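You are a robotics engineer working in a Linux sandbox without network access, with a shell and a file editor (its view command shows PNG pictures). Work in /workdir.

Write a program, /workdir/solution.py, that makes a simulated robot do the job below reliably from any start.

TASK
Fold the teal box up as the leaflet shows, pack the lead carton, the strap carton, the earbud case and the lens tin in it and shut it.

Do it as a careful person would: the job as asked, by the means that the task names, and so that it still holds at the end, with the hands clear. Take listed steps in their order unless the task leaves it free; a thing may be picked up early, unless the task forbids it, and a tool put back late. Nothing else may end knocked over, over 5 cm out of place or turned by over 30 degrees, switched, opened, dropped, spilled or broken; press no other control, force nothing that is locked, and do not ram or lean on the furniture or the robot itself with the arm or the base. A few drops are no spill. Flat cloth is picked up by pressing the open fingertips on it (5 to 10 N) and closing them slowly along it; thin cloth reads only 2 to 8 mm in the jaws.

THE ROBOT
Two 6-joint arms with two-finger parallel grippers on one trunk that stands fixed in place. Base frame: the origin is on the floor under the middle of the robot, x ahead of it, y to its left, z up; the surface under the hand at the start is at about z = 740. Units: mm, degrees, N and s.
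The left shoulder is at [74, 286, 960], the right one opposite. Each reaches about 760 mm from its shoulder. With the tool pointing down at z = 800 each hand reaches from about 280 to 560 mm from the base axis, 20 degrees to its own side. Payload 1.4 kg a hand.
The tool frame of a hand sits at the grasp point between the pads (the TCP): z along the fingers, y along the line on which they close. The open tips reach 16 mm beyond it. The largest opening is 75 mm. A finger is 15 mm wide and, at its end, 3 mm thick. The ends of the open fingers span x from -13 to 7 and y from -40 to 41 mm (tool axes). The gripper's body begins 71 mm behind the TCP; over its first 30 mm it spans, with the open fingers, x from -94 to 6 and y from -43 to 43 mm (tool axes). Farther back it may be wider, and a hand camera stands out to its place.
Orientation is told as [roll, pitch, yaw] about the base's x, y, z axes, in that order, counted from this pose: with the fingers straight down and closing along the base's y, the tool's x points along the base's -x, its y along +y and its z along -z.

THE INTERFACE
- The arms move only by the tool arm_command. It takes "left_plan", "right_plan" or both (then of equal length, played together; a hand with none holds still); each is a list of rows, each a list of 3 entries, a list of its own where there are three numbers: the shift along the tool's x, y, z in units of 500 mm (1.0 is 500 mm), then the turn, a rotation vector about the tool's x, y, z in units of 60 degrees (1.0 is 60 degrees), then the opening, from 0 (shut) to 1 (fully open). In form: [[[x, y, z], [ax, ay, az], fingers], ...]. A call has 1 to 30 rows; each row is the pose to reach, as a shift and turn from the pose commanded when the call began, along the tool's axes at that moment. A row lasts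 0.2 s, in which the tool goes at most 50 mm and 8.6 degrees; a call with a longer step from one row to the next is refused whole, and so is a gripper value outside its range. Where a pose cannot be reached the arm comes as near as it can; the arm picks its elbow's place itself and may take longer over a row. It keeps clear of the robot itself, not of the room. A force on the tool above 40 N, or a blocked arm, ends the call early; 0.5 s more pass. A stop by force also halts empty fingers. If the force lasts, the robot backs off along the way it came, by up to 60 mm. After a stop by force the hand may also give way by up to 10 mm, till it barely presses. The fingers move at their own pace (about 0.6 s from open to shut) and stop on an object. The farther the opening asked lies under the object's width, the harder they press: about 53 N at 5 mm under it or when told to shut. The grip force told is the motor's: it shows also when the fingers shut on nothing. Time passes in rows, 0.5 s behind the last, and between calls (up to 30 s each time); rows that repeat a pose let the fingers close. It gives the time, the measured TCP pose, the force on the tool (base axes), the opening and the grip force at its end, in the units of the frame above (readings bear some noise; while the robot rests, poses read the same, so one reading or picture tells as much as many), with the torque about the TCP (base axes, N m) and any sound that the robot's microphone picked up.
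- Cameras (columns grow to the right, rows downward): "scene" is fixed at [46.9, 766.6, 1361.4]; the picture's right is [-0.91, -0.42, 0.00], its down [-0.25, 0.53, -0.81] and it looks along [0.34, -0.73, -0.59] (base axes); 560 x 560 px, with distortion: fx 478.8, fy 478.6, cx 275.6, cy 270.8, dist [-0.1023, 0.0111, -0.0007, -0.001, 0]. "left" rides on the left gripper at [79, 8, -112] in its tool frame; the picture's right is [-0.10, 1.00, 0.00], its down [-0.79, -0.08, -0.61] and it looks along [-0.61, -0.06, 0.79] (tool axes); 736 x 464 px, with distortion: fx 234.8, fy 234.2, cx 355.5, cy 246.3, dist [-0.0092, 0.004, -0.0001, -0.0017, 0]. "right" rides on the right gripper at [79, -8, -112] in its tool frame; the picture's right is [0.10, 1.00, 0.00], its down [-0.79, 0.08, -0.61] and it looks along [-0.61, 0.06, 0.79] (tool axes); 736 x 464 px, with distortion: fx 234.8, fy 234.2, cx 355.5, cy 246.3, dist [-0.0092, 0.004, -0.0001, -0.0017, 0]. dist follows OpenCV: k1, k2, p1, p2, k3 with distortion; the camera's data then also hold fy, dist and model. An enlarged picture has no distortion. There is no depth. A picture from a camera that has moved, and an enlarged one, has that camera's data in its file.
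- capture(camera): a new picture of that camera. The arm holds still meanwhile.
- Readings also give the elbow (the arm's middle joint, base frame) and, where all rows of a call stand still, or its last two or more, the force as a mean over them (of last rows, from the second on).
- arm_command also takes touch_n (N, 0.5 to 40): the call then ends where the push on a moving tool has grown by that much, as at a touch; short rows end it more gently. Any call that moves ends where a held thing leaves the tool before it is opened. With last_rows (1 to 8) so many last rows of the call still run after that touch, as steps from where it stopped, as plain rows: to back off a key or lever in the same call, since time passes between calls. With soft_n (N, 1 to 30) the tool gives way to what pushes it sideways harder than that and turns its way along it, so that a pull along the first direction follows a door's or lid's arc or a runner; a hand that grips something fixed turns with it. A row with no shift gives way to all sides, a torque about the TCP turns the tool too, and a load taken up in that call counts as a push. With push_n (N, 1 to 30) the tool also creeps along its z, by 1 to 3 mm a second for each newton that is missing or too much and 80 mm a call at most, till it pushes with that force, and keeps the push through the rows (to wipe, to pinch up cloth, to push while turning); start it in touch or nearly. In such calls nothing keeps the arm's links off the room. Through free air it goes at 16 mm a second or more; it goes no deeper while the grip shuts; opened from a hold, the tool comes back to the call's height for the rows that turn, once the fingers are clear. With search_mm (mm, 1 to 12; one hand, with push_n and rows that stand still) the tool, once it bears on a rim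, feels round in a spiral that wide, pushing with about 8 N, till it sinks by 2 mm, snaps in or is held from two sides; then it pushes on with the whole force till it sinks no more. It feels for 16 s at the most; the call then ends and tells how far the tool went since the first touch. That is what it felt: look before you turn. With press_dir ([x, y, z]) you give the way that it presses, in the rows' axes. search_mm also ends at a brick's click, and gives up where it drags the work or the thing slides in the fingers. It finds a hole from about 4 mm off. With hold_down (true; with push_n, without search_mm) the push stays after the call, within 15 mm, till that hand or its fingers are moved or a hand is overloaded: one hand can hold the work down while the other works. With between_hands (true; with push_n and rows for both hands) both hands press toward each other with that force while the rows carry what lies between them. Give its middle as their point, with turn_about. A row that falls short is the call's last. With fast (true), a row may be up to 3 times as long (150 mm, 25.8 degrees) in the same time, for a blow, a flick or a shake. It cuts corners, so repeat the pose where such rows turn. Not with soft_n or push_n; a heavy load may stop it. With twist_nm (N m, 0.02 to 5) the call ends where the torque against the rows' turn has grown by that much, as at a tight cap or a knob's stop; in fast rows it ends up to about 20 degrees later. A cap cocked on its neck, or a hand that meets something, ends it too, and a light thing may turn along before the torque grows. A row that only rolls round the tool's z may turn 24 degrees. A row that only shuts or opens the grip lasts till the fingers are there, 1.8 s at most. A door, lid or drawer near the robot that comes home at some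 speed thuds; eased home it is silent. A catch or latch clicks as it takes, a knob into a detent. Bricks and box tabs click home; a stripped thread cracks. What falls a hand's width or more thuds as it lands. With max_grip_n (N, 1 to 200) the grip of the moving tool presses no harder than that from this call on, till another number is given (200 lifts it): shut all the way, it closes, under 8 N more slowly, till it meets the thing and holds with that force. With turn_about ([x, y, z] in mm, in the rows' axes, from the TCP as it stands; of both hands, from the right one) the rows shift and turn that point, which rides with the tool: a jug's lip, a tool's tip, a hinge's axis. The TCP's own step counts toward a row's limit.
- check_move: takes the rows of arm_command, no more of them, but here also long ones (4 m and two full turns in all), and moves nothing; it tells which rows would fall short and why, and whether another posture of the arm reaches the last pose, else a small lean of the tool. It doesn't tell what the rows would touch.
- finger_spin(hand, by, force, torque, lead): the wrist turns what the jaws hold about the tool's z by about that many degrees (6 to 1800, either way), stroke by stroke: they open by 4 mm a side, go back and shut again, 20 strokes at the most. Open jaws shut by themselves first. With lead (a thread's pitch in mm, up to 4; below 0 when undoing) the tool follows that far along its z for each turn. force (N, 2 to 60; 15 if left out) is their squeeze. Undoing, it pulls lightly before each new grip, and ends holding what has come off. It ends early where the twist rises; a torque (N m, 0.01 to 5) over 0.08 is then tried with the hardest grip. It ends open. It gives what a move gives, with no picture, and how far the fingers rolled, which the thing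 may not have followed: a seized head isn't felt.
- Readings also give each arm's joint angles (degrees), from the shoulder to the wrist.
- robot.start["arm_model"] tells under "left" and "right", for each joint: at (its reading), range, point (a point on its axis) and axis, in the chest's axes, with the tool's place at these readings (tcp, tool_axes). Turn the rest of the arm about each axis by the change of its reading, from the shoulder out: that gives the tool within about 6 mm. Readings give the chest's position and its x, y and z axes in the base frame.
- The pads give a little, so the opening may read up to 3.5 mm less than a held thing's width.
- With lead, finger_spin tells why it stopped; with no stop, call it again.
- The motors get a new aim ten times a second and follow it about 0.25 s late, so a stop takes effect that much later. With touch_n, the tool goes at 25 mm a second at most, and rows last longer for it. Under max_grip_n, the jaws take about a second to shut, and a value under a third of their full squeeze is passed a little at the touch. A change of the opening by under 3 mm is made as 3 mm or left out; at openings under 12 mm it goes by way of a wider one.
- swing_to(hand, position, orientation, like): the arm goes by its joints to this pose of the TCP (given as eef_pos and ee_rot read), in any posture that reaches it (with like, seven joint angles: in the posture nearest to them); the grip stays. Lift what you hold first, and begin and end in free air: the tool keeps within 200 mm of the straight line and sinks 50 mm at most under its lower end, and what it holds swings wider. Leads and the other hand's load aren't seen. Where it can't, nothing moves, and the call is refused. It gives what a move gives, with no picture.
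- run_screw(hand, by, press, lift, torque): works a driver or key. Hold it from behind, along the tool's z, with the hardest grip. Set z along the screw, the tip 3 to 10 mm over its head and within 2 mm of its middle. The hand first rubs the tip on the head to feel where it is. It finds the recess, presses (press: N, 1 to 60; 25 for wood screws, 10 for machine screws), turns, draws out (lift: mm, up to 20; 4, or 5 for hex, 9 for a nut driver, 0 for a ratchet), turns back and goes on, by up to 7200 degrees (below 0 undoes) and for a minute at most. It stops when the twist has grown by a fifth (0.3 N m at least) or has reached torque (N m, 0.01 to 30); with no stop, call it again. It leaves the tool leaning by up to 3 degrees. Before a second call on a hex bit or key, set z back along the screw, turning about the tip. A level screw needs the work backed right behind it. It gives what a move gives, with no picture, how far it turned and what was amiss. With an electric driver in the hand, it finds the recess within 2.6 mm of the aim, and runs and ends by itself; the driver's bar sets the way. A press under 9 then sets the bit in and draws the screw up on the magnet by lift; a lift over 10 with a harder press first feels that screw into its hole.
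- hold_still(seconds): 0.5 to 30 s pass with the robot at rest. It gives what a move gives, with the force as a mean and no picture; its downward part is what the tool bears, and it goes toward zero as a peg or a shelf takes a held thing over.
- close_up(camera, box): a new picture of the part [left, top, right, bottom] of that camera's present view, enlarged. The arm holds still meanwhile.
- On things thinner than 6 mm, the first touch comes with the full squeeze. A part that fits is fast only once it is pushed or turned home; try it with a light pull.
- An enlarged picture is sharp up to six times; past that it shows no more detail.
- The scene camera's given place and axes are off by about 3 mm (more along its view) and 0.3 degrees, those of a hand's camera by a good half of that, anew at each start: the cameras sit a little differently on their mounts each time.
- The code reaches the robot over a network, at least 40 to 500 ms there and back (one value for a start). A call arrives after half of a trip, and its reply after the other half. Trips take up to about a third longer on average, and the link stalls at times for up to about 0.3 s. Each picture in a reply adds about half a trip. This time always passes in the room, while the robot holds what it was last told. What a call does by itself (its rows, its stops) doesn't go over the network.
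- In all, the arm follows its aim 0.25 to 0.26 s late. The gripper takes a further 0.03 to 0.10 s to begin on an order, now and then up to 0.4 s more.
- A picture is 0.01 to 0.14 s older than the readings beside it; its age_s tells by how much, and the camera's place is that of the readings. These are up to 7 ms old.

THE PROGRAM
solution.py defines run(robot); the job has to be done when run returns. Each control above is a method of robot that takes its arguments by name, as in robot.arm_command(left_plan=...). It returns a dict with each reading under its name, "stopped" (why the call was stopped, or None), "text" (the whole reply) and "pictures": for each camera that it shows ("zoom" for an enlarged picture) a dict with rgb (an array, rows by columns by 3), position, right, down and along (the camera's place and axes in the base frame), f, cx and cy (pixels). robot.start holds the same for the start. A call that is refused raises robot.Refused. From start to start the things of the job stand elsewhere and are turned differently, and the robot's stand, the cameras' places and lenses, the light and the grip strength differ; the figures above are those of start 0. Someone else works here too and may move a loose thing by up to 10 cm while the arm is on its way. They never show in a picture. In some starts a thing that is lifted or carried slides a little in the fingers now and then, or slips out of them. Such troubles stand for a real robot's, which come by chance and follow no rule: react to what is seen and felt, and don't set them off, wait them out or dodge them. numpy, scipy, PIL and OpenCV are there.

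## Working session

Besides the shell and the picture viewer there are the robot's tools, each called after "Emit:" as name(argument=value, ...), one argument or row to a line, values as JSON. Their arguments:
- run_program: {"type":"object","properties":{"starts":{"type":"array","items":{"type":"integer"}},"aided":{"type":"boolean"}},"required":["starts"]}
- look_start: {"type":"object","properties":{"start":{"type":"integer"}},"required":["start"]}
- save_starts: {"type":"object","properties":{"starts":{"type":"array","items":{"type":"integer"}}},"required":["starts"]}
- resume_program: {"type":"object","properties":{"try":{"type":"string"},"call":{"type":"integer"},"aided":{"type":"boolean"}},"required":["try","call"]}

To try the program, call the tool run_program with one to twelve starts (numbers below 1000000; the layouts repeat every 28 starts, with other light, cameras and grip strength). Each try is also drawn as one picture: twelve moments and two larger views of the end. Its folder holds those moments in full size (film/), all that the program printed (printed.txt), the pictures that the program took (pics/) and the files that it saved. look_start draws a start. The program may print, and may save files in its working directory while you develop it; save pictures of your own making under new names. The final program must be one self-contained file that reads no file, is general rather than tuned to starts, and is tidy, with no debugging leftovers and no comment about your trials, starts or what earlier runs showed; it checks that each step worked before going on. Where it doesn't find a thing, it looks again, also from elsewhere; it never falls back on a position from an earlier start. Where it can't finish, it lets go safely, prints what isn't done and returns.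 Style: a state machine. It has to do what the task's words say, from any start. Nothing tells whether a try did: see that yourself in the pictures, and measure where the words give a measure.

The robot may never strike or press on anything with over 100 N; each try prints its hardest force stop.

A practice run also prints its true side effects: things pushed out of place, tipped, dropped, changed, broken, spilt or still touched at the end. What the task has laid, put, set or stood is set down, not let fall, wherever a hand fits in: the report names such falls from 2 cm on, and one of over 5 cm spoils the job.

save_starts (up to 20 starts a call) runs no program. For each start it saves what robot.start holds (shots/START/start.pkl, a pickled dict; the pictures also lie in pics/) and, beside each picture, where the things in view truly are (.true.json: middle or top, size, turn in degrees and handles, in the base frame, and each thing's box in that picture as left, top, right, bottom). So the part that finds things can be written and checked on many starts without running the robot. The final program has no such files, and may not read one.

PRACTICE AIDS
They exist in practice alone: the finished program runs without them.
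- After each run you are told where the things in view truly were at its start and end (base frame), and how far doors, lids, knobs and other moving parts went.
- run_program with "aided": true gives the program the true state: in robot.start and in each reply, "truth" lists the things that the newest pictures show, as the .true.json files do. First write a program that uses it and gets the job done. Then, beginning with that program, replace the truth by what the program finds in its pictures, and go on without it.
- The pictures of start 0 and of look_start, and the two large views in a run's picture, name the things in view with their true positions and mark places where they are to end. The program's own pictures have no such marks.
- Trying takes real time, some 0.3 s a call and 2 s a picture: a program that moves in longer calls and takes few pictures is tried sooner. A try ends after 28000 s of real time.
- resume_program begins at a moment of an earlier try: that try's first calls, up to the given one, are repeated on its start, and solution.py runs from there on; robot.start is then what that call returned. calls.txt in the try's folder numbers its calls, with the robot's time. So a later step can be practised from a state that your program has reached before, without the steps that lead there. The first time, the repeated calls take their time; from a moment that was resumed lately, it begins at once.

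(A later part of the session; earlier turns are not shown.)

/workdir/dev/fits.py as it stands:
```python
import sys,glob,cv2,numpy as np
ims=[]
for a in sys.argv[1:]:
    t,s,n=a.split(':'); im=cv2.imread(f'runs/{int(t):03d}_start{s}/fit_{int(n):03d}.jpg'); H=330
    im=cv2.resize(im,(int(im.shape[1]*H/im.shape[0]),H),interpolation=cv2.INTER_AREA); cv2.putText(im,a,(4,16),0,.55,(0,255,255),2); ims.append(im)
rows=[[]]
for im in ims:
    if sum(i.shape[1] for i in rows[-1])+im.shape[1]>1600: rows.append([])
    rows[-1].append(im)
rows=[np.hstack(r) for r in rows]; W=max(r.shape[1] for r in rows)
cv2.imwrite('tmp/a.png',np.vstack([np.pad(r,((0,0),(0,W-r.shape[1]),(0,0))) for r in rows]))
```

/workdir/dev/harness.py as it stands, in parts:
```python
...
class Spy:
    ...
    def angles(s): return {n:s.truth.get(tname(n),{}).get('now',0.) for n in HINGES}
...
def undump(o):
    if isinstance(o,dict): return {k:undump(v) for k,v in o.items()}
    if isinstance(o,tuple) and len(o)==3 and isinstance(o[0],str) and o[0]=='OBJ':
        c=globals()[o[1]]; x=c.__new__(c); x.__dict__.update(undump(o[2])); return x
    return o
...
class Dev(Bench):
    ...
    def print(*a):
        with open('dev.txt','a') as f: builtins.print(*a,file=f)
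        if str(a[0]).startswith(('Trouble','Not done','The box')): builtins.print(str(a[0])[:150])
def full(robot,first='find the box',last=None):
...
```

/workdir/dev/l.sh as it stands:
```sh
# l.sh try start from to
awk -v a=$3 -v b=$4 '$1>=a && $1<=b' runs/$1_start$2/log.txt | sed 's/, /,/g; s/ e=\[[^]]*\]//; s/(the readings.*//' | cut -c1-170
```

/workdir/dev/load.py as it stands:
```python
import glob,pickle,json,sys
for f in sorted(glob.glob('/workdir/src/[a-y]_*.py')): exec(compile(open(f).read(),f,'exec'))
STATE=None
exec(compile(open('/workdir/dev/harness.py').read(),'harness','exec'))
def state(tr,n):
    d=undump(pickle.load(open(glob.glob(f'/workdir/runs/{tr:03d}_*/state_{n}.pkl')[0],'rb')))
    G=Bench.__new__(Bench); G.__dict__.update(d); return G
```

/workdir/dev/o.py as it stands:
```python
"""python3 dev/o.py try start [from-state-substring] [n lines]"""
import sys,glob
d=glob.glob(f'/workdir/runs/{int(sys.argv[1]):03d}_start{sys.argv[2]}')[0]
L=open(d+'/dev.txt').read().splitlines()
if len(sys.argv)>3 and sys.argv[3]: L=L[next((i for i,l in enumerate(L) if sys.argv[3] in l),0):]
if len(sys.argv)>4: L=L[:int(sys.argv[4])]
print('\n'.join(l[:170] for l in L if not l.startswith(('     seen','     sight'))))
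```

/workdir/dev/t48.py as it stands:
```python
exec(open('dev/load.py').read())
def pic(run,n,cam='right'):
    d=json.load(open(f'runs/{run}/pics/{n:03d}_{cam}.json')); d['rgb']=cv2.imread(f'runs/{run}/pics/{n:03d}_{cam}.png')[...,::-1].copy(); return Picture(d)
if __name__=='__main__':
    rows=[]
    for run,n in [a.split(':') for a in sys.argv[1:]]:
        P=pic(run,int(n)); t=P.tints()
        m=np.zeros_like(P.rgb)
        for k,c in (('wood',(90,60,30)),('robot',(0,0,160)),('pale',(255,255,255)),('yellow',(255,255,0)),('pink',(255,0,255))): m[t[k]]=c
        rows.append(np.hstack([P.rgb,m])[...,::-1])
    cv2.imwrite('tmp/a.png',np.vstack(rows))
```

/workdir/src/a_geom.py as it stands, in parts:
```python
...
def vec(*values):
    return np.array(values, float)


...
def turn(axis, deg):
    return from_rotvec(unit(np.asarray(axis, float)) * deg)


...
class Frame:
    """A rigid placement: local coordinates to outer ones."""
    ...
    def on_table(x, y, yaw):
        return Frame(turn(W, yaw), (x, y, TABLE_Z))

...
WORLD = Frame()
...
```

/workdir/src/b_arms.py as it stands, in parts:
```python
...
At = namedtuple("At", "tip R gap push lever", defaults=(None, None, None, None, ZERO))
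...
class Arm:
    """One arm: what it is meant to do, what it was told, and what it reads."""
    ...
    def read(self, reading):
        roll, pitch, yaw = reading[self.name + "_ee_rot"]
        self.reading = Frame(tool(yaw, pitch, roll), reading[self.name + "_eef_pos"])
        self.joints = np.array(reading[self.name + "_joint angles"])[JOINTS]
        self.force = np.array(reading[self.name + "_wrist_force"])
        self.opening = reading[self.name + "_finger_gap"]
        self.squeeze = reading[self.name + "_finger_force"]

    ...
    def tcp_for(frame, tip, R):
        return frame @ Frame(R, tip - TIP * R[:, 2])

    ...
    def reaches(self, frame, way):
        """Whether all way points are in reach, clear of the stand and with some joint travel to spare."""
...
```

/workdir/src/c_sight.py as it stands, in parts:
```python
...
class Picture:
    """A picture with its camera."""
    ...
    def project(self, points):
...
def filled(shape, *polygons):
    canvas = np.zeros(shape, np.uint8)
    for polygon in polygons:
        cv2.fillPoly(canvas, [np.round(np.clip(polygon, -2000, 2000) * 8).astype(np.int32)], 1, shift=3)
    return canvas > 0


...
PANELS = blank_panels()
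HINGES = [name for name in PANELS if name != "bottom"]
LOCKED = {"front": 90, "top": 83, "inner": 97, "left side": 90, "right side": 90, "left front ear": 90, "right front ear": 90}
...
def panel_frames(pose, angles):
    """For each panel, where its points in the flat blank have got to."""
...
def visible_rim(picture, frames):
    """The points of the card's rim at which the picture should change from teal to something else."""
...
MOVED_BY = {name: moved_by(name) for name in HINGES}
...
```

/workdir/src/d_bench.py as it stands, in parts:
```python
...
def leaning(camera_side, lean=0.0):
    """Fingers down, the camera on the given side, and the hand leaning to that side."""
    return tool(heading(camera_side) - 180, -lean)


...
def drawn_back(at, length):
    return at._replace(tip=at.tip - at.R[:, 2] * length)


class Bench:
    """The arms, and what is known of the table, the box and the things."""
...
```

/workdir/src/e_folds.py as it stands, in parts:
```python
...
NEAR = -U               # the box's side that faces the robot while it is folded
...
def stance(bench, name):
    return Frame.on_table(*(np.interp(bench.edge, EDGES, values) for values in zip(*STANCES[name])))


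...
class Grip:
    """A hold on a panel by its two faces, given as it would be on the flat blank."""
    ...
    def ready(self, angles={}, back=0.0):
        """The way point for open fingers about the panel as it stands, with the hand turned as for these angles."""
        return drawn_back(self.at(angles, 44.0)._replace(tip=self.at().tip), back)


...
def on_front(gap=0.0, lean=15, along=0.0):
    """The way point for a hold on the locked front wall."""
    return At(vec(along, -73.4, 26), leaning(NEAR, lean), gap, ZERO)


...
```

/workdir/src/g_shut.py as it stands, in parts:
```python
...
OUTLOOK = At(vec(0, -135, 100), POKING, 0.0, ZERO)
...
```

```bash
cd /workdir && cat > dev/t50.py <<'E'
exec(open('dev/t48.py').read().split("if __name__")[0])
d=undump(pickle.load(open('runs/108_start18/look_717.pkl','rb'))); P=Picture(d['data'])
G=Bench.__new__(Bench); G.__dict__.update(undump(pickle.load(open('runs/108_start18/state_702.pkl','rb')))); arm=G.right
# shut-finger silhouette, generous
mask=filled((464,736),np.array([(348,212),(362,212),(420,315),(470,330),(470,464),(160,464),(160,330),(290,315)]))
Rc=np.array([[0.10,1.00,0.00],[-0.79,0.08,-0.61],[-0.61,0.06,0.79]]).T; CAM=Frame(Rotation.from_matrix(Rc).as_matrix(),(79,-8,-112))
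base={**dict.fromkeys(HINGES,0.),**LOCKED,'left back ear':88,'right back ear':88}
cases=[dict(back=42,lid=8,flap=0,**{'left wing':88,'right wing':0}),dict(back=38,lid=8,flap=0,**{'left wing':88,'right wing':88}),dict(back=34,lid=8,flap=58,**{'left wing':88,'right wing':88}),dict(back=48,lid=38,flap=58,**{'left wing':88,'right wing':88}),dict(back=88,lid=88,flap=88,**{'left wing':88,'right wing':88})]
names=['back','lid','left wing','right wing','flap']
def info(at):
    P.camera=Arm.tcp_for(WORLD,at.tip,at.R)@CAM; out=[]
    for c in cases[:4]:
        fr=panel_frames(WORLD,{**base,**c}); rim=visible_rim(P,fr); ok=~mask[np.clip(rim.pixels[:,1].astype(int),0,463),np.clip(rim.pixels[:,0].astype(int),0,735)]
        pts,px,ac,pn=(p[ok] for p in rim)
        if len(pts)<20: return np.full((4,5),99.)
        mid=pts.mean(0); M=[np.tile(a,(len(pts),1)) for a in np.eye(3)]+[np.cross(a,pts-mid)*np.radians(1) for a in np.eye(3)]
        for n in names: M.append(np.cross(fr[n].R@PANELS[n].axis,pts-fr[n](PANELS[n].hinge))*np.radians(1)*MOVED_BY[n][pn,None])
        J=np.array([((P.project(pts+.1*m)-px)*ac).sum(1)*10 for m in M]).T
        out.append(np.sqrt(np.diag(np.linalg.inv(J.T@J/9+np.diag(1/np.r_[5,5,3,1,1,2,[40]*5]**2))))[6:])
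    return np.array(out)
if __name__=='__main__':
    R=[]
    for yaw,roll,lean,u,v,w in product((0,-20,-40),(0,30,60,80),(0,15,30,45),(-150,-100,-50,0),(-130,-60,10,80),(150,220,280)):
        at=At(vec(u,v,w),turn(W,yaw)@turn(U,roll)@leaning(NEAR,lean),0.)
        if v>-20 and w<200 and u>-140 or v>50 and u>-140: continue
        if not all(arm.reaches(stance(G,n),[at]) for n in ('lid','left wing','right wing')): continue
        I=info(at); R.append((I.max(0).sum(),(yaw,roll,lean,u,v,w),I.max(0)))
    R.sort(key=lambda r:r[0]); print(len(R))
    for r in R[:14]: print(round(r[0],1),r[1],r[2])
    print(info(OUTLOOK).max(0), info(At(vec(-110,0,150),leaning(vec(-.81,-.58,0),25))).max(0))
E
time python3 dev/t50.py
```

```text
583
10.5 (0, 0, 45, -50, -60, 150) [1.5 1.9 0.7 3.  3.5]
11.0 (0, 0, 30, -50, -60, 150) [1.6 2.1 0.6 2.9 3.8]
11.3 (0, 30, 30, -50, -60, 150) [2.1 2.7 0.6 2.7 3.2]
11.3 (0, 0, 30, -100, -60, 150) [1.6 1.9 1.  4.  2.8]
11.7 (-20, 30, 15, -100, -60, 150) [1.8 2.2 1.  3.7 3. ]
11.9 (-20, 60, 15, -100, -60, 150) [1.7 2.2 1.  3.4 3.5]
11.9 (0, 30, 30, -100, -60, 150) [1.8 2.3 1.  3.6 3.3]
11.9 (-20, 80, 15, -100, 10, 220) [1.3 1.7 1.2 4.6 3.1]
11.9 (0, 80, 30, -100, 10, 220) [1.4 1.8 1.2 4.2 3.3]
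12.1 (-20, 0, 30, -100, -60, 150) [1.3 1.6 1.  4.2 4.1]
12.1 (0, 30, 30, -100, -130, 150) [2.1 2.6 0.9 2.9 3.6]
12.1 (0, 0, 30, -100, -130, 150) [2.  2.6 0.9 2.7 4. ]
12.4 (0, 60, 30, -100, -60, 150) [1.8 2.3 1.  3.3 4. ]
12.4 (0, 80, 30, -100, -60, 220) [1.6 2.3 1.1 3.3 4.2]
[ 7.6 10.4 40.   5.5  9. ] [ 2.7  3.7  1.4 40.  16.8]
real	0m29.657s
user	0m29.580s
sys	0m0.100s
```

```bash
cd /workdir && grep -H -E "^     (left|right) wing" runs/108_*/dev.txt | cut -c6-; python3 - <<'E'
exec(open('dev/load.py').read())
for s in (21,4,0,13,6,18):
    out=[]
    for f in sorted(glob.glob(f'runs/108_start{s}/look_*.pkl'),key=lambda f:int(f.split('_')[-1][:-4])):
        d=pickle.load(open(f,'rb')); fr=d['fresh']; x=(fr.get('left wing'),fr.get('right wing'))
        if any(v and v>5 for v in x): out.append(f"{f.split('_')[-1][:-4]}:{x[0]}/{x[1]}")
    print(s,' '.join(out).replace('None','-').replace('.0',''))
E
python3 dev/fits.py 108:13:742 108:21:918 108:18:717 108:18:721 108:18:723 108:13:744
```

```text
108_start0/dev.txt:     left wing 15.1 152.0
108_start0/dev.txt:     left wing 70.0 152.0
108_start13/dev.txt:     left wing 15.0 152.0
108_start13/dev.txt:     right wing 1.3 152.0
108_start18/dev.txt:     left wing 16.5 152.0
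108_start18/dev.txt:     right wing 3.7 152.0
108_start21/dev.txt:     left wing 27.6 152.0
108_start21/dev.txt:     right wing 0.9 152.0
108_start4/dev.txt:     left wing 29.8 152.0
108_start4/dev.txt:     right wing 0.4 152.0
108_start6/dev.txt:     left wing 28.0 152.0
108_start6/dev.txt:     right wing -1.1 152.0
21 635:78.7/- 862:78.5/- 889:-/88.8 910:78.5/88.8 918:77.9/- 920:77.9/- 939:77.9/- 961:77.9/- 993:77.8/88.7 1002:71.3/- 1004:69.7/- 1035:69.7/88.7 1065:69.7/88.6 1095:69.7/88.6 1125:69.7/88.6
4 847:86.4/- 874:-/88.5 896:86.4/88.5 904:87.7/- 906:87.7/- 908:87.8/- 910:87.8/- 932:86.5/88.5 940:87.9/88.4 942:87.7/88.4 944:87.6/88.4 946:87.6/88.4 962:86.5/- 980:86.5/88.4 988:87/88.4 1006:86.5/88.4 1014:87.7/88.4 1020:88.1/88.1 1022:88.1/88.1 1024:88.1/88.1 1026:88.1/88.1 1028:88.1/88.1 1045:86.5/88.1 1053:88.5/88.6 1055:88.5/88.6 1057:88.5/88.6 1059:88.5/88.6 1078:86.5/- 1105:86.4/88.5 1119:86.4/- 1132:86.4/- 1145:86.4/- 1165:86.4/-
0 
13 556:78.1/- 683:78/- 712:-/88.2 734:78/88.1 742:77.5/- 744:77.5/- 781:77.4/88.1 789:76.7/88.1 791:76/88.1 793:75.5/- 836:75.5/- 865:75.4/88 873:74.8/88 875:73.9/- 918:72.9/88 926:72.3/88 928:71.4/88 930:71.1/- 967:71.1/87.9 975:70.3/87.9 977:70.3/87.9 979:70.3/- 1020:70.3/87.9 1028:69.6/87.9 1030:69.6/87.9 1032:69.5/- 1069:69.5/87.8 1077:69.1/- 1079:69/- 1081:68.7/-
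6 552:88.4/- 579:88.3/- 625:-/88.4 653:88.3/- 681:88.3/- 729:-/88.4 751:88.3/88.4 759:88.2/88.3 761:88.2/88.3 767:88.2/- 784:88.2/88.3 792:88.1/88.1 794:88.1/88.1 796:88.1/88.1 798:88.1/88.1
18 633:82.2/- 661:-/88.8 709:82.2/88.8 717:86/88.8 719:86.7/- 721:87.3/- 723:87.2/- 741:82.3/88.7 749:87.2/88.6 751:86.5/88.6 753:86.5/88.6 755:86.5/88.6 771:82.4/- 802:82.3/88.6 818:82.3/88.6 826:87.4/88.6 828:85.4/88.6 830:86.9/88.6 836:87.3/88.5
```

```bash
cd /workdir && for p in 13:508:520 18:486:498 6:532:543; do IFS=: read s a b <<< "$p"; echo "-- $s"; awk -v a=$a -v b=$b '$1>=a && $1<=b && $2=="l"' runs/108_start$s/log.txt | sed 's/, /,/g' | cut -c1-190; done; grep -i -E "wing" runs/108_start13/printed.txt | head
```

```text
-- 13
509 l n=22 p=[303.7,124.2,941.5] r=[41.6,-16.1,-149.1] F=[1.7,-1.7,-0.3] g=44.4,0.0 q=[  25  -23  142   30   57 -108] e=[ 0.3 -0.3  0.3 -0.4  0.4  1.2]  
510 l n=5 p=[307.4,72.8,875.0] r=[41.0,-16.7,-149.7] F=[0.3,1.1,1.4] g=44.4,0.1 q=[ 36  -7 148   3  62 -98] e=[-0.   0.6 -0.   0.9 -0.1 -0.2]  
511 l n=2 p=[313.5,69.8,882.1] r=[43.2,-15.7,-149.9] F=[2.9,-0.4,-0.9] g=44.4,0.1 q=[ 36  -7 148   1  63 -98] e=[-0.   0.   0.2 -1.3  0.3  0.2]  
512 l n=4 p=[314.3,68.0,883.1] r=[42.4,-15.5,-149.7] F=[-3.7,3.8,0.4] g=2.1,53.5 q=[ 36  -7 147   2  63 -98] e=[-0.   0.2  0.6 -0.8  0.6 -0.3]  
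513 l n=30 p=[340.5,75.6,882.2] r=[-31.5,-37.4,-12.9] F=[-7.2,2.7,1.7] g=2.5,52.6 q=[ 27   1 138  -3  68  12] e=[  2.8  -1.    0.6   1.9  -2.8 -20.7]  
514 l n=5 p=[337.1,74.6,879.0] r=[-36.6,-30.6,-2.7] F=[-5.4,-0.5,1.0] g=3.9,52.7 q=[ 26   2 138  -2  68  22] e=[  2.1  -0.1   0.7   2.2  -2.9 -10.9]  
516 l n=17 p=[330.8,69.2,885.6] r=[-1.1,-48.7,-63.2] F=[1.3,0.0,-0.5] g=2.1,53.0 q=[ 32  -2 140  -2  66 -22] e=[-0.1  0.4  0.5  2.8  0.7  0.9]  
517 l n=3 p=[334.9,64.5,892.9] r=[0.8,-50.8,-65.7] F=[2.4,-0.7,-0.6] g=30.1,0.0 q=[ 32  -2 140  -4  65 -23] e=[-0.1 -0.2  0.5  1.1 -0.1  0.2]  
518 l n=3 p=[330.5,95.3,937.0] r=[5.1,-53.2,-69.1] F=[1.1,-1.0,1.1] g=30.1,0.2 q=[ 27 -14 140   7  62 -27] e=[ 0.  -0.5 -0.3 -1.3  0.   0.1]  
519 l n=3 p=[310.1,141.0,972.3] r=[5.3,-52.3,-69.2] F=[0.6,-2.1,-2.3] g=30.1,0.1 q=[ 19 -25 137  24  57 -34] e=[ 0.3 -0.8  0.2 -1.5  0.4  0.5]  
520 l n=20 p=[272.7,108.2,1569.0] r=[179.3,-45.1,138.6] F=[-0.8,2.2,-2.2] g=30.1,0.3 q=[ 42 -15  60   0  90   0] e=[-0.1  0.4 -0.2  0.  -0.4 -0.3]  
-- 18
487 l n=23 p=[297.6,146.4,931.6] r=[41.0,-18.8,-147.0] F=[2.5,-1.6,0.2] g=43.5,0.1 q=[  20  -24  144   32   54 -111] e=[-0.2 -0.5  0.   0.2  0.1  0.8]  
488 l n=5 p=[304.7,97.6,864.4] r=[39.7,-18.9,-147.6] F=[1.3,0.8,0.7] g=43.5,0.1 q=[  31   -8  151    5   60 -101] e=[-0.4  0.2  0.2  1.3 -0.3 -0.7]  
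489 l n=2 p=[310.9,91.6,872.8] r=[42.1,-18.0,-147.8] F=[1.2,0.4,-0.3] g=43.5,0.2 q=[ 32  -9 151   2  60 -99] e=[ 0.2 -0.5  0.2 -1.   0.1  0.6]  
490 l n=4 p=[312.7,90.9,873.7] r=[41.3,-17.8,-147.5] F=[-5.3,2.3,2.1] g=1.9,59.6 q=[ 32  -8 150   4  60 -99] e=[-0.  -0.3  0.6 -0.8  0.4  0.1]  
491 l n=30 p=[346.5,100.8,878.8] r=[-33.3,-36.1,-8.1] F=[-5.7,2.3,1.5] g=1.9,58.6 q=[ 22   1 140  -3  65  12] e=[  2.4  -1.3   0.1   0.1  -2.2 -17.5]  
492 l n=5 p=[344.6,104.6,873.8] r=[-36.9,-29.0,1.7] F=[-6.4,1.8,3.7] g=2.9,59.1 q=[ 21   2 140  -2  66  21] e=[ 1.  -0.3  0.1  1.3 -1.7 -8.5]  
494 l n=17 p=[333.9,91.9,881.1] r=[-1.6,-49.0,-62.4] F=[1.9,-1.5,-1.0] g=1.9,59.5 q=[ 27  -3 142  -2  63 -25] e=[-0.2  0.1  0.   1.6  0.1  0.9]  
495 l n=3 p=[334.1,91.6,883.7] r=[-0.1,-49.4,-64.5] F=[2.5,-0.3,0.2] g=30.1,0.0 q=[ 27  -3 142  -2  63 -26] e=[-0.2 -0.4  0.1  1.6 -0.1 -0.3]  
496 l n=3 p=[326.2,121.6,924.3] r=[3.1,-52.1,-66.4] F=[1.2,-1.1,0.4] g=30.1,0.1 q=[ 22 -15 143   8  59 -30] e=[ 0.  -0.8  0.  -1.6  0.3  0.4]  
497 l n=3 p=[304.6,167.0,959.7] r=[3.3,-51.7,-66.4] F=[-0.7,-1.6,-2.2] g=30.1,0.0 q=[ 12 -26 140  27  53 -39] e=[-0.5 -0.8  0.2 -1.5  0.2  0.1]  
498 l n=20 p=[270.2,110.5,1571.8] r=[179.5,-45.0,138.4] F=[0.0,1.4,-1.9] g=30.1,0.2 q=[ 42 -14  59   1  90   0] e=[-0.1  0.5 -1.2  0.7 -0.3 -0.2]  
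-- 6
533 l n=19 p=[309.1,131.7,985.0] r=[35.4,-16.1,-133.1] F=[1.5,-1.6,1.0] g=44.4,0.0 q=[ 31 -24 131  40  70 -91] e=[-0.2 -0.1 -0.4  0.2 -0.   0.6]  
534 l n=7 p=[311.1,70.2,883.4] r=[34.6,-16.1,-133.2] F=[1.4,1.4,1.2] g=44.4,0.1 q=[ 43  -7 143   8  77 -81] e=[-0.1  0.3  0.1  0.2  0.   0.1]  
535 l n=2 p=[311.6,68.5,886.9] r=[35.6,-16.0,-133.2] F=[1.6,-1.0,0.2] g=44.4,0.0 q=[ 44  -7 143   8  77 -80] e=[ 0.2 -0.3  0.2 -0.3  0.4  0.5]  
536 l n=5 p=[316.8,63.2,891.6] r=[34.5,-15.4,-133.1] F=[-4.3,2.1,1.3] g=2.1,59.2 q=[ 44  -6 140  10  78 -80] e=[ 0.4 -0.1  0.3  0.5  1.   0.2]  
537 l n=24 p=[359.5,83.6,889.9] r=[-33.8,-18.1,-1.4] F=[-0.9,-0.5,1.8] g=2.1,59.7 q=[ 22  10 122  19  65  22] e=[ 0.4  0.2 -0.1  1.  -0.6 -2. ]  
539 l n=16 p=[342.6,62.5,899.7] r=[0.6,-37.7,-66.7] F=[0.8,-1.0,0.3] g=2.1,59.2 q=[ 35   4 124  19  72 -26] e=[-0.   0.   0.1  0.7 -0.3  1. ]  
540 l n=3 p=[346.5,62.1,901.2] r=[2.6,-38.1,-68.9] F=[2.6,-1.5,-0.7] g=30.0,0.1 q=[ 35   4 124  18  72 -28] e=[-0.   0.   0.1 -0.1  0.1 -0.4]  
541 l n=3 p=[336.9,86.7,946.0] r=[3.3,-39.0,-69.2] F=[-0.7,-0.1,-2.1] g=30.0,0.1 q=[ 32  -5 122  28  70 -30] e=[ 0.1 -0.1 -0.6 -0.5 -0.  -0.1]  
542 l n=3 p=[322.0,120.4,996.2] r=[3.7,-39.4,-69.5] F=[-1.2,-0.6,-2.3] g=30.0,0.1 q=[ 27 -13 117  42  68 -34] e=[-0.  -0.2 -0.6 -0.7 -0.3 -0.1]  
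543 l n=15 p=[263.2,120.7,1576.7] r=[179.7,-43.6,138.5] F=[-0.2,1.5,-0.2] g=30.0,0.0 q=[ 41 -16  59   0  89   0] e=[-1.2 -0.7 -0.8  0.2 -0.8  0.5]  
```

```bash
cd /workdir && grep -E "^ *51[34]\b" runs/108_start13/calls.txt | cut -c1-400; for s in 21 4 0; do echo "-- $s"; n=$(grep "== fold the near wing" runs/108_start$s/dev.txt | head -1 | sed 's/.*\[\(.*\)\].*/\1/'); awk -v a=$((n+12)) -v b=$((n+18)) '$1>=a && $1<=b && $2=="l"' runs/108_start$s/log.txt | sed 's/, /,/g' | cut -c1-190; done; grep -n -i "clear" dev/dry.py | head
```

```text
513 1144.1 s arm_command
514 1145.7 s arm_command
-- 21
589 l n=5 p=[297.7,95.7,852.7] r=[51.4,-36.9,-150.7] F=[0.4,1.9,1.5] g=44.4,0.0 q=[ 21   0 158 -14  38 -93] e=[-0.3  0.6 -0.3  1.6 -0.6 -0.5]  
590 l n=2 p=[303.9,93.7,858.9] r=[53.5,-34.9,-151.3] F=[2.5,1.0,-0.8] g=44.4,0.0 q=[ 22  -1 158 -17  39 -92] e=[ 0.1 -0.2  0.2 -1.5  0.4  0.4]  
591 l n=5 p=[305.9,91.8,863.0] r=[51.3,-35.4,-150.0] F=[0.2,0.3,-2.5] g=2.1,50.4 q=[ 23  -2 156 -12  40 -92] e=[-0.  -0.2  0.1  1.1  1.  -0.6]  
592 l n=24 p=[325.6,96.6,862.1] r=[-52.7,-35.7,14.7] F=[-3.5,0.0,-5.1] g=4.1,50.1 q=[ 21   2 160 -38  64  32] e=[ 0.7  0.2  0.8  0.9 -5.1 -9. ]  
594 l n=16 p=[318.6,94.7,861.2] r=[-12.1,-65.4,-51.2] F=[-0.5,0.6,-2.3] g=2.1,50.2 q=[ 22   2 161 -42  52 -15] e=[0.1 0.4 1.  2.7 1.9 1.2]  
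595 l n=3 p=[319.3,90.1,869.3] r=[-8.2,-67.8,-57.2] F=[0.1,0.3,-3.0] g=30.1,0.0 q=[ 22   1 161 -43  50 -17] e=[ 0.1  0.   0.9  1.3 -0.3 -0.5]  
-- 4
676 l n=7 p=[299.9,82.3,868.1] r=[32.2,-18.2,-132.7] F=[0.7,0.5,2.3] g=43.9,0.0 q=[ 42  -7 146   8  74 -81] e=[-0.2  0.7 -0.3  0.9 -0.1  0.4]  
677 l n=2 p=[302.2,79.3,873.9] r=[34.5,-18.0,-133.4] F=[2.4,-1.1,0.2] g=43.9,0.1 q=[ 42  -8 146   6  74 -81] e=[ 0.1 -0.3  0.4 -0.9  0.1  0.5]  
678 l n=5 p=[308.6,74.7,879.8] r=[33.1,-16.9,-132.9] F=[-5.6,2.2,1.9] g=2.0,60.7 q=[ 42  -6 143  10  76 -81] e=[ 0.4 -0.1 -0.   0.6  1.4  0.4]  
679 l n=24 p=[343.2,94.5,881.4] r=[-34.8,-18.0,-5.1] F=[-2.4,1.5,2.9] g=2.1,59.7 q=[ 21   9 126  18  61  17] e=[ 0.7 -0.1  0.   1.3 -1.1 -4.3]  
681 l n=16 p=[330.4,75.2,888.4] r=[-1.4,-37.2,-67.3] F=[1.2,-0.3,1.1] g=2.0,59.8 q=[ 33   3 128  18  69 -28] e=[ 0.1  0.1 -0.2  1.2 -0.2  1.2]  
682 l n=3 p=[335.5,73.1,890.4] r=[0.9,-38.1,-69.8] F=[2.2,-1.7,0.1] g=30.0,0.0 q=[ 33   3 128  17  69 -30] e=[ 0.2 -0.  -0.2 -0.1 -0.  -0.4]  
-- 0
503 l n=5 p=[313.6,78.7,879.4] r=[42.7,-15.0,-151.7] F=[0.5,1.0,0.9] g=44.3,0.1 q=[  34   -8  148    3   61 -102] e=[0.2 0.1 0.2 1.1 0.1 0. ]  
504 l n=2 p=[322.1,75.5,886.6] r=[44.5,-14.2,-151.5] F=[-2.8,1.2,0.1] g=44.3,0.0 q=[  33   -8  148    2   61 -102] e=[-0.1  0.2 -0.3 -0.6  0.2  0.4]  
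505 l n=4 p=[322.6,72.8,888.3] r=[43.7,-14.1,-151.6] F=[-3.2,0.8,0.0] g=2.0,53.1 q=[  34   -7  147    3   62 -102] e=[-0.   0.2 -0.1  0.1  0.6 -0.1]  
506 l n=30 p=[352.7,87.4,887.5] r=[-30.8,-39.8,-13.5] F=[-7.4,4.3,3.5] g=2.2,53.5 q=[ 24   1 138  -3  66   9] e=[  2.7  -1.3   0.1   1.7  -2.2 -19.5]  
507 l n=5 p=[349.3,90.3,880.2] r=[-36.3,-31.7,-1.6] F=[-4.0,-0.1,1.6] g=3.6,53.0 q=[ 23   2 138  -2  67  20] e=[ 1.4  0.1  0.4  2.3 -2.  -8.8]  
509 l n=17 p=[342.0,78.3,890.5] r=[3.8,-50.0,-68.2] F=[1.8,-0.5,-0.4] g=2.2,53.2 q=[ 30  -2 140  -2  65 -26] e=[0.1 0.  0.6 2.1 1.2 1. ]  
93:        NEAREST.clear(); print(s,'ok edge',G.edge,round(lim),round(rows[0]),*LOG)
```

```bash
cd /workdir && cat > dev/t51.py <<'E'
exec(open('dev/load.py').read())
G=Bench.__new__(Bench); G.__dict__.update(undump(pickle.load(open('runs/108_start13/state_498.pkl','rb')))); arm=G.left
def span(name,lean,cs,u=126,v=238):
    out=PANELS[name].outward; g=Grip(G,name,out*u+V*v,V,out*cs,lean)
    ok=[a for a in range(0,165,4) if arm.reaches(G.box,[g.at({name:a})])]
    first=[a for a in (0,15,28) if arm.reaches(G.box,[g.ready({name:a},50),g.ready({name:a})])]
    return f'{ok[0]}-{ok[-1]}{"" if len(ok)==(ok[-1]-ok[0])//4+1 else "!"}/{first[0] if first else "-"}' if ok else '-'
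for name,stances in (('left wing',[(495,-45,25),(520,-45,25),(495,-45,10),(495,-45,40),(520,-60,40),(470,-80,10),(470,-80,25)]),('right wing',[(440,-30,32),(440,-30,20)])):
  for st in stances:
    G.box=Frame.on_table(*st)
    for back in (38,45):
        G.angles.update(back=back,lid=7)
        print(name,st,back,'R',G.right.reaches(G.box,[on_front()._replace(push=-W*10),drawn_back(on_front(),70)]),' '.join(f'[{cs},{l}]{span(name,l*cs,cs)}' for cs in (1,-1) for l in (-10,0,10,20)))
E
python3 dev/t51.py
```

```text
left wing (495, -45, 25) 38 R True [1,-10]0-56/0 [1,0]0-52/15 [1,10]8-48/- [1,20]24-44/- [-1,-10]8-164/- [-1,0]24-164/- [-1,10]32-164/- [-1,20]36-164/-
left wing (495, -45, 25) 45 R True [1,-10]0-52/0 [1,0]0-52/0 [1,10]0-48/28 [1,20]12-40/- [-1,-10]4-164/15 [-1,0]12-164/- [-1,10]24-164/- [-1,20]28-164/-
left wing (520, -45, 25) 38 R False [1,-10]0-56/0 [1,0]0-56/0 [1,10]0-52/15 [1,20]0-44/- [-1,-10]8-164/15 [-1,0]0-164/28 [-1,10]8-164/- [-1,20]16-164/-
left wing (520, -45, 25) 45 R False [1,-10]0-56/0 [1,0]0-52/0 [1,10]0-48/0 [1,20]0-44/15 [-1,-10]4-164/15 [-1,0]0-164/0 [-1,10]0-164/28 [-1,20]8-164/-
left wing (495, -45, 10) 38 R True [1,-10]0-84/0 [1,0]0-84/0 [1,10]0-84/0 [1,20]0-80/0 [-1,-10]40-164/- [-1,0]28-164/- [-1,10]20-164/28 [-1,20]12-164/28
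left wing (495, -45, 10) 45 R True [1,-10]0-80/0 [1,0]0-80/0 [1,10]0-76/0 [1,20]0-72/0 [-1,-10]32-164/- [-1,0]24-164/- [-1,10]16-164/28 [-1,20]12-164/28
left wing (495, -45, 40) 38 R False [1,-10]16-28/- [1,0]- [1,10]164-164/- [1,20]- [-1,-10]48-164/- [-1,0]48-164/- [-1,10]52-164/- [-1,20]52-164/-
left wing (495, -45, 40) 45 R False [1,-10]0-164!/28 [1,0]12-164!/- [1,10]164-164/- [1,20]- [-1,-10]28-164/- [-1,0]32-164/- [-1,10]36-164/- [-1,20]36-164/-
left wing (520, -60, 40) 38 R False [1,-10]0-164!/15 [1,0]4-164!/- [1,10]- [1,20]- [-1,-10]24-164/- [-1,0]28-164/- [-1,10]32-164/- [-1,20]36-164/-
left wing (520, -60, 40) 45 R False [1,-10]0-164!/0 [1,0]0-164!/15 [1,10]0-20/- [1,20]- [-1,-10]0-164/- [-1,0]12-164/- [-1,10]20-164/- [-1,20]20-164/-
left wing (470, -80, 10) 38 R True [1,-10]0-76/0 [1,0]0-76/0 [1,10]0-72/0 [1,20]0-68/28 [-1,-10]28-164/- [-1,0]20-164/28 [-1,10]16-164/- [-1,20]28-164/-
left wing (470, -80, 10) 45 R True [1,-10]0-72/0 [1,0]0-72/0 [1,10]0-68/0 [1,20]0-64/28 [-1,-10]24-164/- [-1,0]16-164/28 [-1,10]8-164/- [-1,20]24-164/-
left wing (470, -80, 25) 38 R True [1,-10]0-44/28 [1,0]20-44/- [1,10]32-40/- [1,20]- [-1,-10]40-164/- [-1,0]44-164/- [-1,10]48-164/- [-1,20]48-164/-
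left wing (470, -80, 25) 45 R True [1,-10]0-44/0 [1,0]8-44/28 [1,10]20-36/- [1,20]32-32/- [-1,-10]28-164/- [-1,0]36-164/- [-1,10]40-164/- [-1,20]44-164/-
right wing (440, -30, 32) 38 R True [1,-10]112-164/- [1,0]112-164/- [1,10]116-164/- [1,20]120-164/- [-1,-10]0-160/0 [-1,0]0-164/0 [-1,10]0-164/0 [-1,20]0-164/0
right wing (440, -30, 32) 45 R True [1,-10]112-164/- [1,0]116-164/- [1,10]120-164/- [1,20]124-164/- [-1,-10]0-164/0 [-1,0]0-164/0 [-1,10]0-164/0 [-1,20]0-164/0
right wing (440, -30, 20) 38 R True [1,-10]96-164/- [1,0]96-164/- [1,10]96-164/- [1,20]100-164/- [-1,-10]0-140/0 [-1,0]0-148/0 [-1,10]0-156/0 [-1,20]48-164/-
right wing (440, -30, 20) 45 R True [1,-10]100-164/- [1,0]100-164/- [1,10]100-164/- [1,20]104-164/- [-1,-10]0-144/0 [-1,0]0-152/0 [-1,10]0-160/0 [-1,20]68-164/-
```

```bash
cd /workdir && cat > dev/t52.py <<'E'
exec(open('dev/load.py').read())
G=Bench.__new__(Bench); G.__dict__.update(undump(pickle.load(open('runs/108_start13/state_498.pkl','rb')))); arm=G.left
def ok(name,lean,first):
    out=PANELS[name].outward; g=Grip(G,name,out*123+V*238,V,-out,lean)
    return arm.reaches(G.box,[g.ready({name:first},50),g.ready({name:first})]+[g.at({name:a}) for a in (first,90,152)])
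name='left wing'
for x,y in product((475,490,505),(-20,-45,-70)):
  row=[]
  for yaw in (4,8,12,16,20):
    G.box=Frame.on_table(x,y,yaw); n=''
    for lean in (-15,-8):
      c=0
      for back,lid in ((37,5),(42,7),(47,10)):
        G.angles.update(back=back,lid=lid); c+=ok(name,lean,28)
      n+=str(c)
    row.append(f"{yaw}:{n}{'' if G.right.reaches(G.box,[on_front()._replace(push=-W*10),drawn_back(on_front(),70)]) else 'R'}")
  print(x,y,*row)
E
python3 dev/t52.py
```

```text
475 -20 4:00 8:21 12:02 16:00 20:00
475 -45 4:10 8:22 12:02 16:00 20:00
475 -70 4:21 8:23 12:02 16:00 20:00
490 -20 4:00 8:20 12:22 16:12 20:01
490 -45 4:10 8:31 12:23 16:12 20:01
490 -70 4:21 8:32 12:23 16:12 20:01
505 -20 4:00 8:10 12:32 16:23 20:12
505 -45 4:10 8:31 12:33 16:23 20:12
505 -70 4:20 8:32 12:33 16:23 20:12
```

```bash
cd /workdir && for s in 21 4 0 13 6 18; do echo "=== $s"; python3 dev/o.py 108 $s | sed '/== crease the back/,$d' | grep -v -E "picked|calibrated|edge|ear [0-9-]|^\[[0-9]+\] S 0\.[6-9].* 0  \| off $|rolled|rake" | grep -E -B3 -A1 "Trouble|off [A-Za-z]" | cut -c1-150; done
```

```text
=== 21
[32] S 1.00 [428  77] -11 err [-3. 11.] 1  | off 
[34] S 1.00 [428  77] -11 err [-3. 11.] 1  | off 
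== fold the near side wall [34] t=77
Trouble in 'fold the near side wall': the strap carton is no longer where it was.
[47] S 0.99 [428  76] -11 err [-3. 11.] 1 LS=-0 LFE=1 LBE=1 | off 
--
[177] l 254 0.94 RS=15 | true RS=13
     side 135 15 8
     taken 11.9 0.0 38.3 [ 4.6  0.  -1.5]
Trouble in 'fold the far side wall': the left hand has not got the card between its pads.
[192] S 0.97 [354 148] 30 err [-3. 10.] 0 RS=10 RFE=2 RBE=2 | off 
--
[225] l 258 0.93 RS=25 | true RS=25
     side 135 15 8
     taken 14 0.0 39.0 [ 5.4  0.3 -0.8]
Trouble in 'fold the far side wall': the left hand has not got the card between its pads.
[241] S 0.96 [345 146] 28 err [-3. 10.] 0 RS=17 RFE=2 RBE=3 | off 
=== 4
== find the box [0] t=0
== fold the near side wall [34] t=74
Trouble in 'fold the near side wall': the strap carton is no longer where it was.
[89] S 0.97 [461 129] 7 err [-7. -2.] 0 LS=1 LFE=1 LBE=2 | off 
== fold the near side wall [89] t=181
Trouble in 'fold the near side wall': the strap carton is no longer where it was.
[102] S 0.96 [461 129] 7 err [-7. -2.] 0 LS=1 LFE=1 LBE=2 | off 
== fold the near side wall [102] t=211
Trouble in 'fold the near side wall': the strap carton is no longer where it was.
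[118] S 0.96 [461 129] 7 err [-7. -2.] 0 LS=1 LFE=1 LBE=2 | off 
--
== fold the far side wall [218] t=479
[233] S 0.93 [393 162] 31 err [-7. -3.] -1  | off 
     squeeze 36 0 14.5 10.6 [ 2.3 -0.5 23.8]
Trouble in 'fold the far side wall': a move ended early: stopped in row 16 (left hand): the force on the tool passed its limit at 40 N (the readings a
[256] S 0.92 [392 160] 31 err [-7. -3.] -1 RS=14 RFE=2 RBE=3 | off 
--
[342] S 0.87 [373 125] -2 err [-6. -2.] 0 RBE=85 | off 
== turn the near front ear in [342] t=789
[379] r 122 0.43  | true LS=79 LFE=54 [385  28 742] -13.0 
Trouble in 'turn the near front ear in': the right hand does not see the box as expected.
[390] S 0.89 [392  28] -13 err [-7. -1.] 0 LFE=53 | off 
--
== lock the front wall [553] t=1299
[568] S 0.89 [384  30] -7 err [-7. -1.] -1  | off 
     pinched 20.3
Trouble in 'lock the front wall': a move ended early: stopped in row 7 (right hand): the force on the tool passed its limit at 40 N (the readings are 
[597] S 0.87 [384  30] -7 err [-8. -1.] -1 front=41 inner=84 | off 
=== 0
[243] S 0.92 [383 128] -6 err [2. 4.] 0 RBE=89 | off 
== turn the near front ear in [243] t=605
[258] S 0.92 [379  32] -14 err [0. 5.] -1  | off 
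Trouble in 'turn the near front ear in': a move ended early: stopped in row 2 (left hand): the force on the tool passed its limit at 40 N (the reading
[293] S 0.94 [380  33] -14 err [1. 5.] -1 LFE=53 | off 
--
     squeeze 36 0 13.7 8.0 [-0.9 -1.2 21.2]
[375] r 181 0.87 inner=8 | true inner=13
     front 110 16
Trouble in 'fold the front wall': a move ended early: stopped in row 6 (right hand): the force on the tool passed its limit at 40 N (the readings are 
[399] S 0.97 [380  31] -7 err [1. 5.] -1 front=-1 inner=11 | off 
=== 13
=== 6
[430] S 0.85 [399  25] -5 err [ 7. -0.] 1 front=60 inner=-4 | off 
== lock the front wall [430] t=1052
[440] r 119 0.50  | true front=46 top=4 inner=34 LFE=88 LBE=87 RBE=85 [406  21 741] -6.0 
Trouble in 'lock the front wall': the right hand does not see the box as expected.
[451] S 0.93 [400  25] -5 err [ 7. -0.] 1 front=54 inner=12 | off 
=== 18
```

```bash
cd /workdir && l(){ echo "-- $1 $2"; sh dev/l.sh 108 $1 $2 $3 | sed 's/ q=\[[^]]*\]//' | cut -c1-135; }; l 21 178 185; l 21 226 233; l 4 241 247;  l 4 576 585; l 0 268 281; l 0 383 388; python3 dev/fits.py 108:4:379 108:6:440 108:6:430 108:21:177 108:21:225
```

```text
-- 21 178
178 l n=4 p=[470.9,240.5,875.7] r=[-0.1,0.1,-57.6] F=[0.3,-1.0,-0.9] g=74.5,0.0  
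179 l n=4 p=[472.2,248.1,878.8] r=[-14.6,-6.0,-55.8] F=[-4.7,0.4,0.1] g=61.5,0.1  
180 l n=3 p=[467.1,246.6,827.2] r=[-15.9,-5.9,-55.9] F=[-0.1,0.1,0.7] g=61.5,0.1  
182 l n=3 p=[466.2,242.7,777.9] r=[-16.4,-5.9,-55.3] F=[-0.5,1.0,1.1] g=61.5,0.1  
183 l n=30 p=[455.8,239.9,780.7] r=[-16.6,-5.6,-55.6] F=[4.6,0.0,-1.5] g=0.0,38.3  
184 r n=4 p=[255.6,-123.0,1582.6] r=[-178.6,-42.2,-138.8] F=[-0.7,0.4,-1.8] g=69.4,0.0  
185 r n=1 p=[278.2,-103.3,1565.5] r=[179.8,-46.0,-137.9] F=[1.1,0.7,0.1] g=69.4,0.1  
-- 21 226
226 l n=3 p=[468.5,237.0,878.5] r=[0.5,-0.4,-58.4] F=[0.0,-0.8,0.2] g=75.0,0.0  
227 l n=4 p=[469.0,245.9,877.5] r=[-14.6,-6.0,-56.4] F=[-5.8,0.2,-1.8] g=56.0,0.1  
228 l n=3 p=[465.5,244.2,832.1] r=[-15.8,-6.0,-56.5] F=[-0.2,-0.2,2.0] g=56.0,0.0  
230 l n=3 p=[463.9,241.5,785.0] r=[-16.1,-5.9,-56.4] F=[-0.7,0.1,2.2] g=56.0,0.0  
231 l n=2 p=[465.2,241.3,782.9] r=[-15.9,-6.1,-56.3] F=[-1.0,0.7,2.5] g=56.0,0.1  
232 l n=26 p=[453.5,237.2,778.7] r=[-16.6,-5.6,-56.3] F=[5.4,0.3,-0.8] g=0.0,39.0  
233 r n=4 p=[253.9,-122.9,1581.7] r=[-180.0,-42.3,-137.6] F=[1.5,-1.0,2.4] g=75.0,0.1  
-- 4 241
241 l n=1 p=[478.3,251.8,755.4] r=[-5.4,-2.0,-61.1] F=[0.6,-1.2,10.2] g=74.8,0.0  
242 l n=12 p=[476.2,250.6,755.7] r=[-5.3,-1.2,-60.8] F=[1.7,-1.9,8.1] g=67.5,0.0  
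243 l n=9 p=[476.1,250.5,754.8] r=[-4.9,-1.2,-60.8] F=[1.3,-0.6,15.7] g=67.7,0.1  
244 l n=2 p=[475.5,250.3,754.0] r=[-5.0,-1.2,-60.8] F=[-0.9,-0.7,21.7] g=67.7,0.3  
245 l n=9 p=[473.4,248.2,757.1] r=[0.9,-1.9,-61.2] F=[2.3,-0.5,23.8] g=66.4,10.6  
246 l n=16 p=[466.1,243.1,768.0] r=[32.2,-0.3,-62.0] F=[0.4,-1.5,1.8] g=52.4,0.2 stopped in row 16 (left hand): the force on the tool p
247 r n=4 p=[258.1,-126.3,1582.2] r=[-179.8,-42.0,-138.4] F=[-0.8,0.9,-1.2] g=74.5,0.0  
-- 4 576
576 r n=2 p=[294.5,-137.9,844.0] r=[19.6,12.8,-5.5] F=[-0.5,0.8,0.2] g=55.9,0.0  
578 r n=2 p=[295.0,-135.7,821.8] r=[19.8,12.6,-5.5] F=[0.4,0.1,1.8] g=55.9,0.0  
579 r n=30 p=[310.9,-35.8,810.2] r=[13.0,13.1,-6.7] F=[-1.3,-4.2,12.0] g=50.1,1.0  
580 r n=5 p=[311.3,-31.4,810.3] r=[1.0,13.5,-9.0] F=[0.0,-0.3,14.9] g=40.5,0.7  
581 r n=3 p=[317.1,-26.9,808.3] r=[1.4,28.2,-9.1] F=[-0.4,-2.9,14.6] g=31.5,9.9  
582 r n=6 p=[315.9,-33.0,809.2] r=[2.9,28.2,-7.4] F=[4.4,-0.1,9.3] g=20.3,59.7  
584 r n=3 p=[316.1,-35.5,806.4] r=[1.7,27.5,-7.8] F=[2.5,0.4,7.5] g=14.8,15.0  
585 r n=7 p=[313.1,-37.1,800.4] r=[2.5,31.7,-10.3] F=[8.4,-2.1,23.9] g=14.3,11.8  
-- 0 268
268 r n=4 p=[259.5,-34.8,785.8] r=[-3.7,-2.9,68.6] F=[-0.8,0.6,1.4] g=44.0,0.1  
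269 r n=2 p=[264.2,-29.5,784.8] r=[-4.1,-4.0,68.6] F=[-2.6,-2.4,0.3] g=44.0,0.0  
270 r n=4 p=[264.5,-29.4,784.8] r=[-4.2,-4.0,68.6] F=[-2.4,-1.7,0.6] g=2.2,52.7  
271 r n=24 p=[308.4,-3.8,790.6] r=[-3.0,4.0,167.0] F=[0.9,1.1,0.4] g=2.2,53.1  
273 r n=11 p=[298.0,-22.5,789.8] r=[-4.9,1.5,131.3] F=[-1.9,-2.3,-0.4] g=2.2,53.5  
274 r n=3 p=[298.2,-23.0,790.2] r=[-5.0,1.6,130.5] F=[0.1,-0.7,-0.3] g=30.1,0.1  
275 r n=3 p=[298.2,-23.4,841.5] r=[-5.7,1.7,130.2] F=[-0.5,-0.1,-1.0] g=30.1,0.0  
276 r n=3 p=[298.7,-22.6,885.3] r=[-6.2,1.5,130.1] F=[0.1,0.4,-2.0] g=30.1,0.0  
277 r n=24 p=[297.7,-30.2,879.4] r=[4.5,-2.5,-48.2] F=[1.2,1.3,0.3] g=44.2,0.0  
278 r n=3 p=[295.3,-31.3,838.1] r=[3.9,-2.4,-49.8] F=[-0.2,0.3,0.8] g=44.2,0.1  
280 r n=4 p=[297.4,-29.0,786.9] r=[3.5,-1.9,-50.2] F=[0.5,-0.9,1.6] g=44.2,0.0  
281 r n=2 p=[304.1,-25.0,789.1] r=[5.0,-1.8,-50.5] F=[-2.7,-1.8,0.8] g=44.2,0.0  
-- 0 383
383 r n=8 p=[369.8,-118.3,880.6] r=[15.8,-18.9,-9.5] F=[3.3,1.8,0.2] g=68.0,0.0  
384 r n=3 p=[366.3,-118.5,830.9] r=[15.7,-18.2,-9.6] F=[1.0,0.4,1.9] g=68.0,0.1  
386 r n=3 p=[371.0,-121.6,780.4] r=[15.6,-18.0,-8.8] F=[0.0,0.9,1.8] g=68.0,0.1  
387 r n=2 p=[376.1,-118.8,781.8] r=[16.5,-19.2,-8.7] F=[-1.4,0.7,1.8] g=68.0,0.1  
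388 r n=30 p=[369.2,-121.3,768.9] r=[15.6,-17.7,-8.4] F=[-0.9,0.1,2.7] g=58.7,0.2 stopped in row 6 (right hand): the force on the tool 
```

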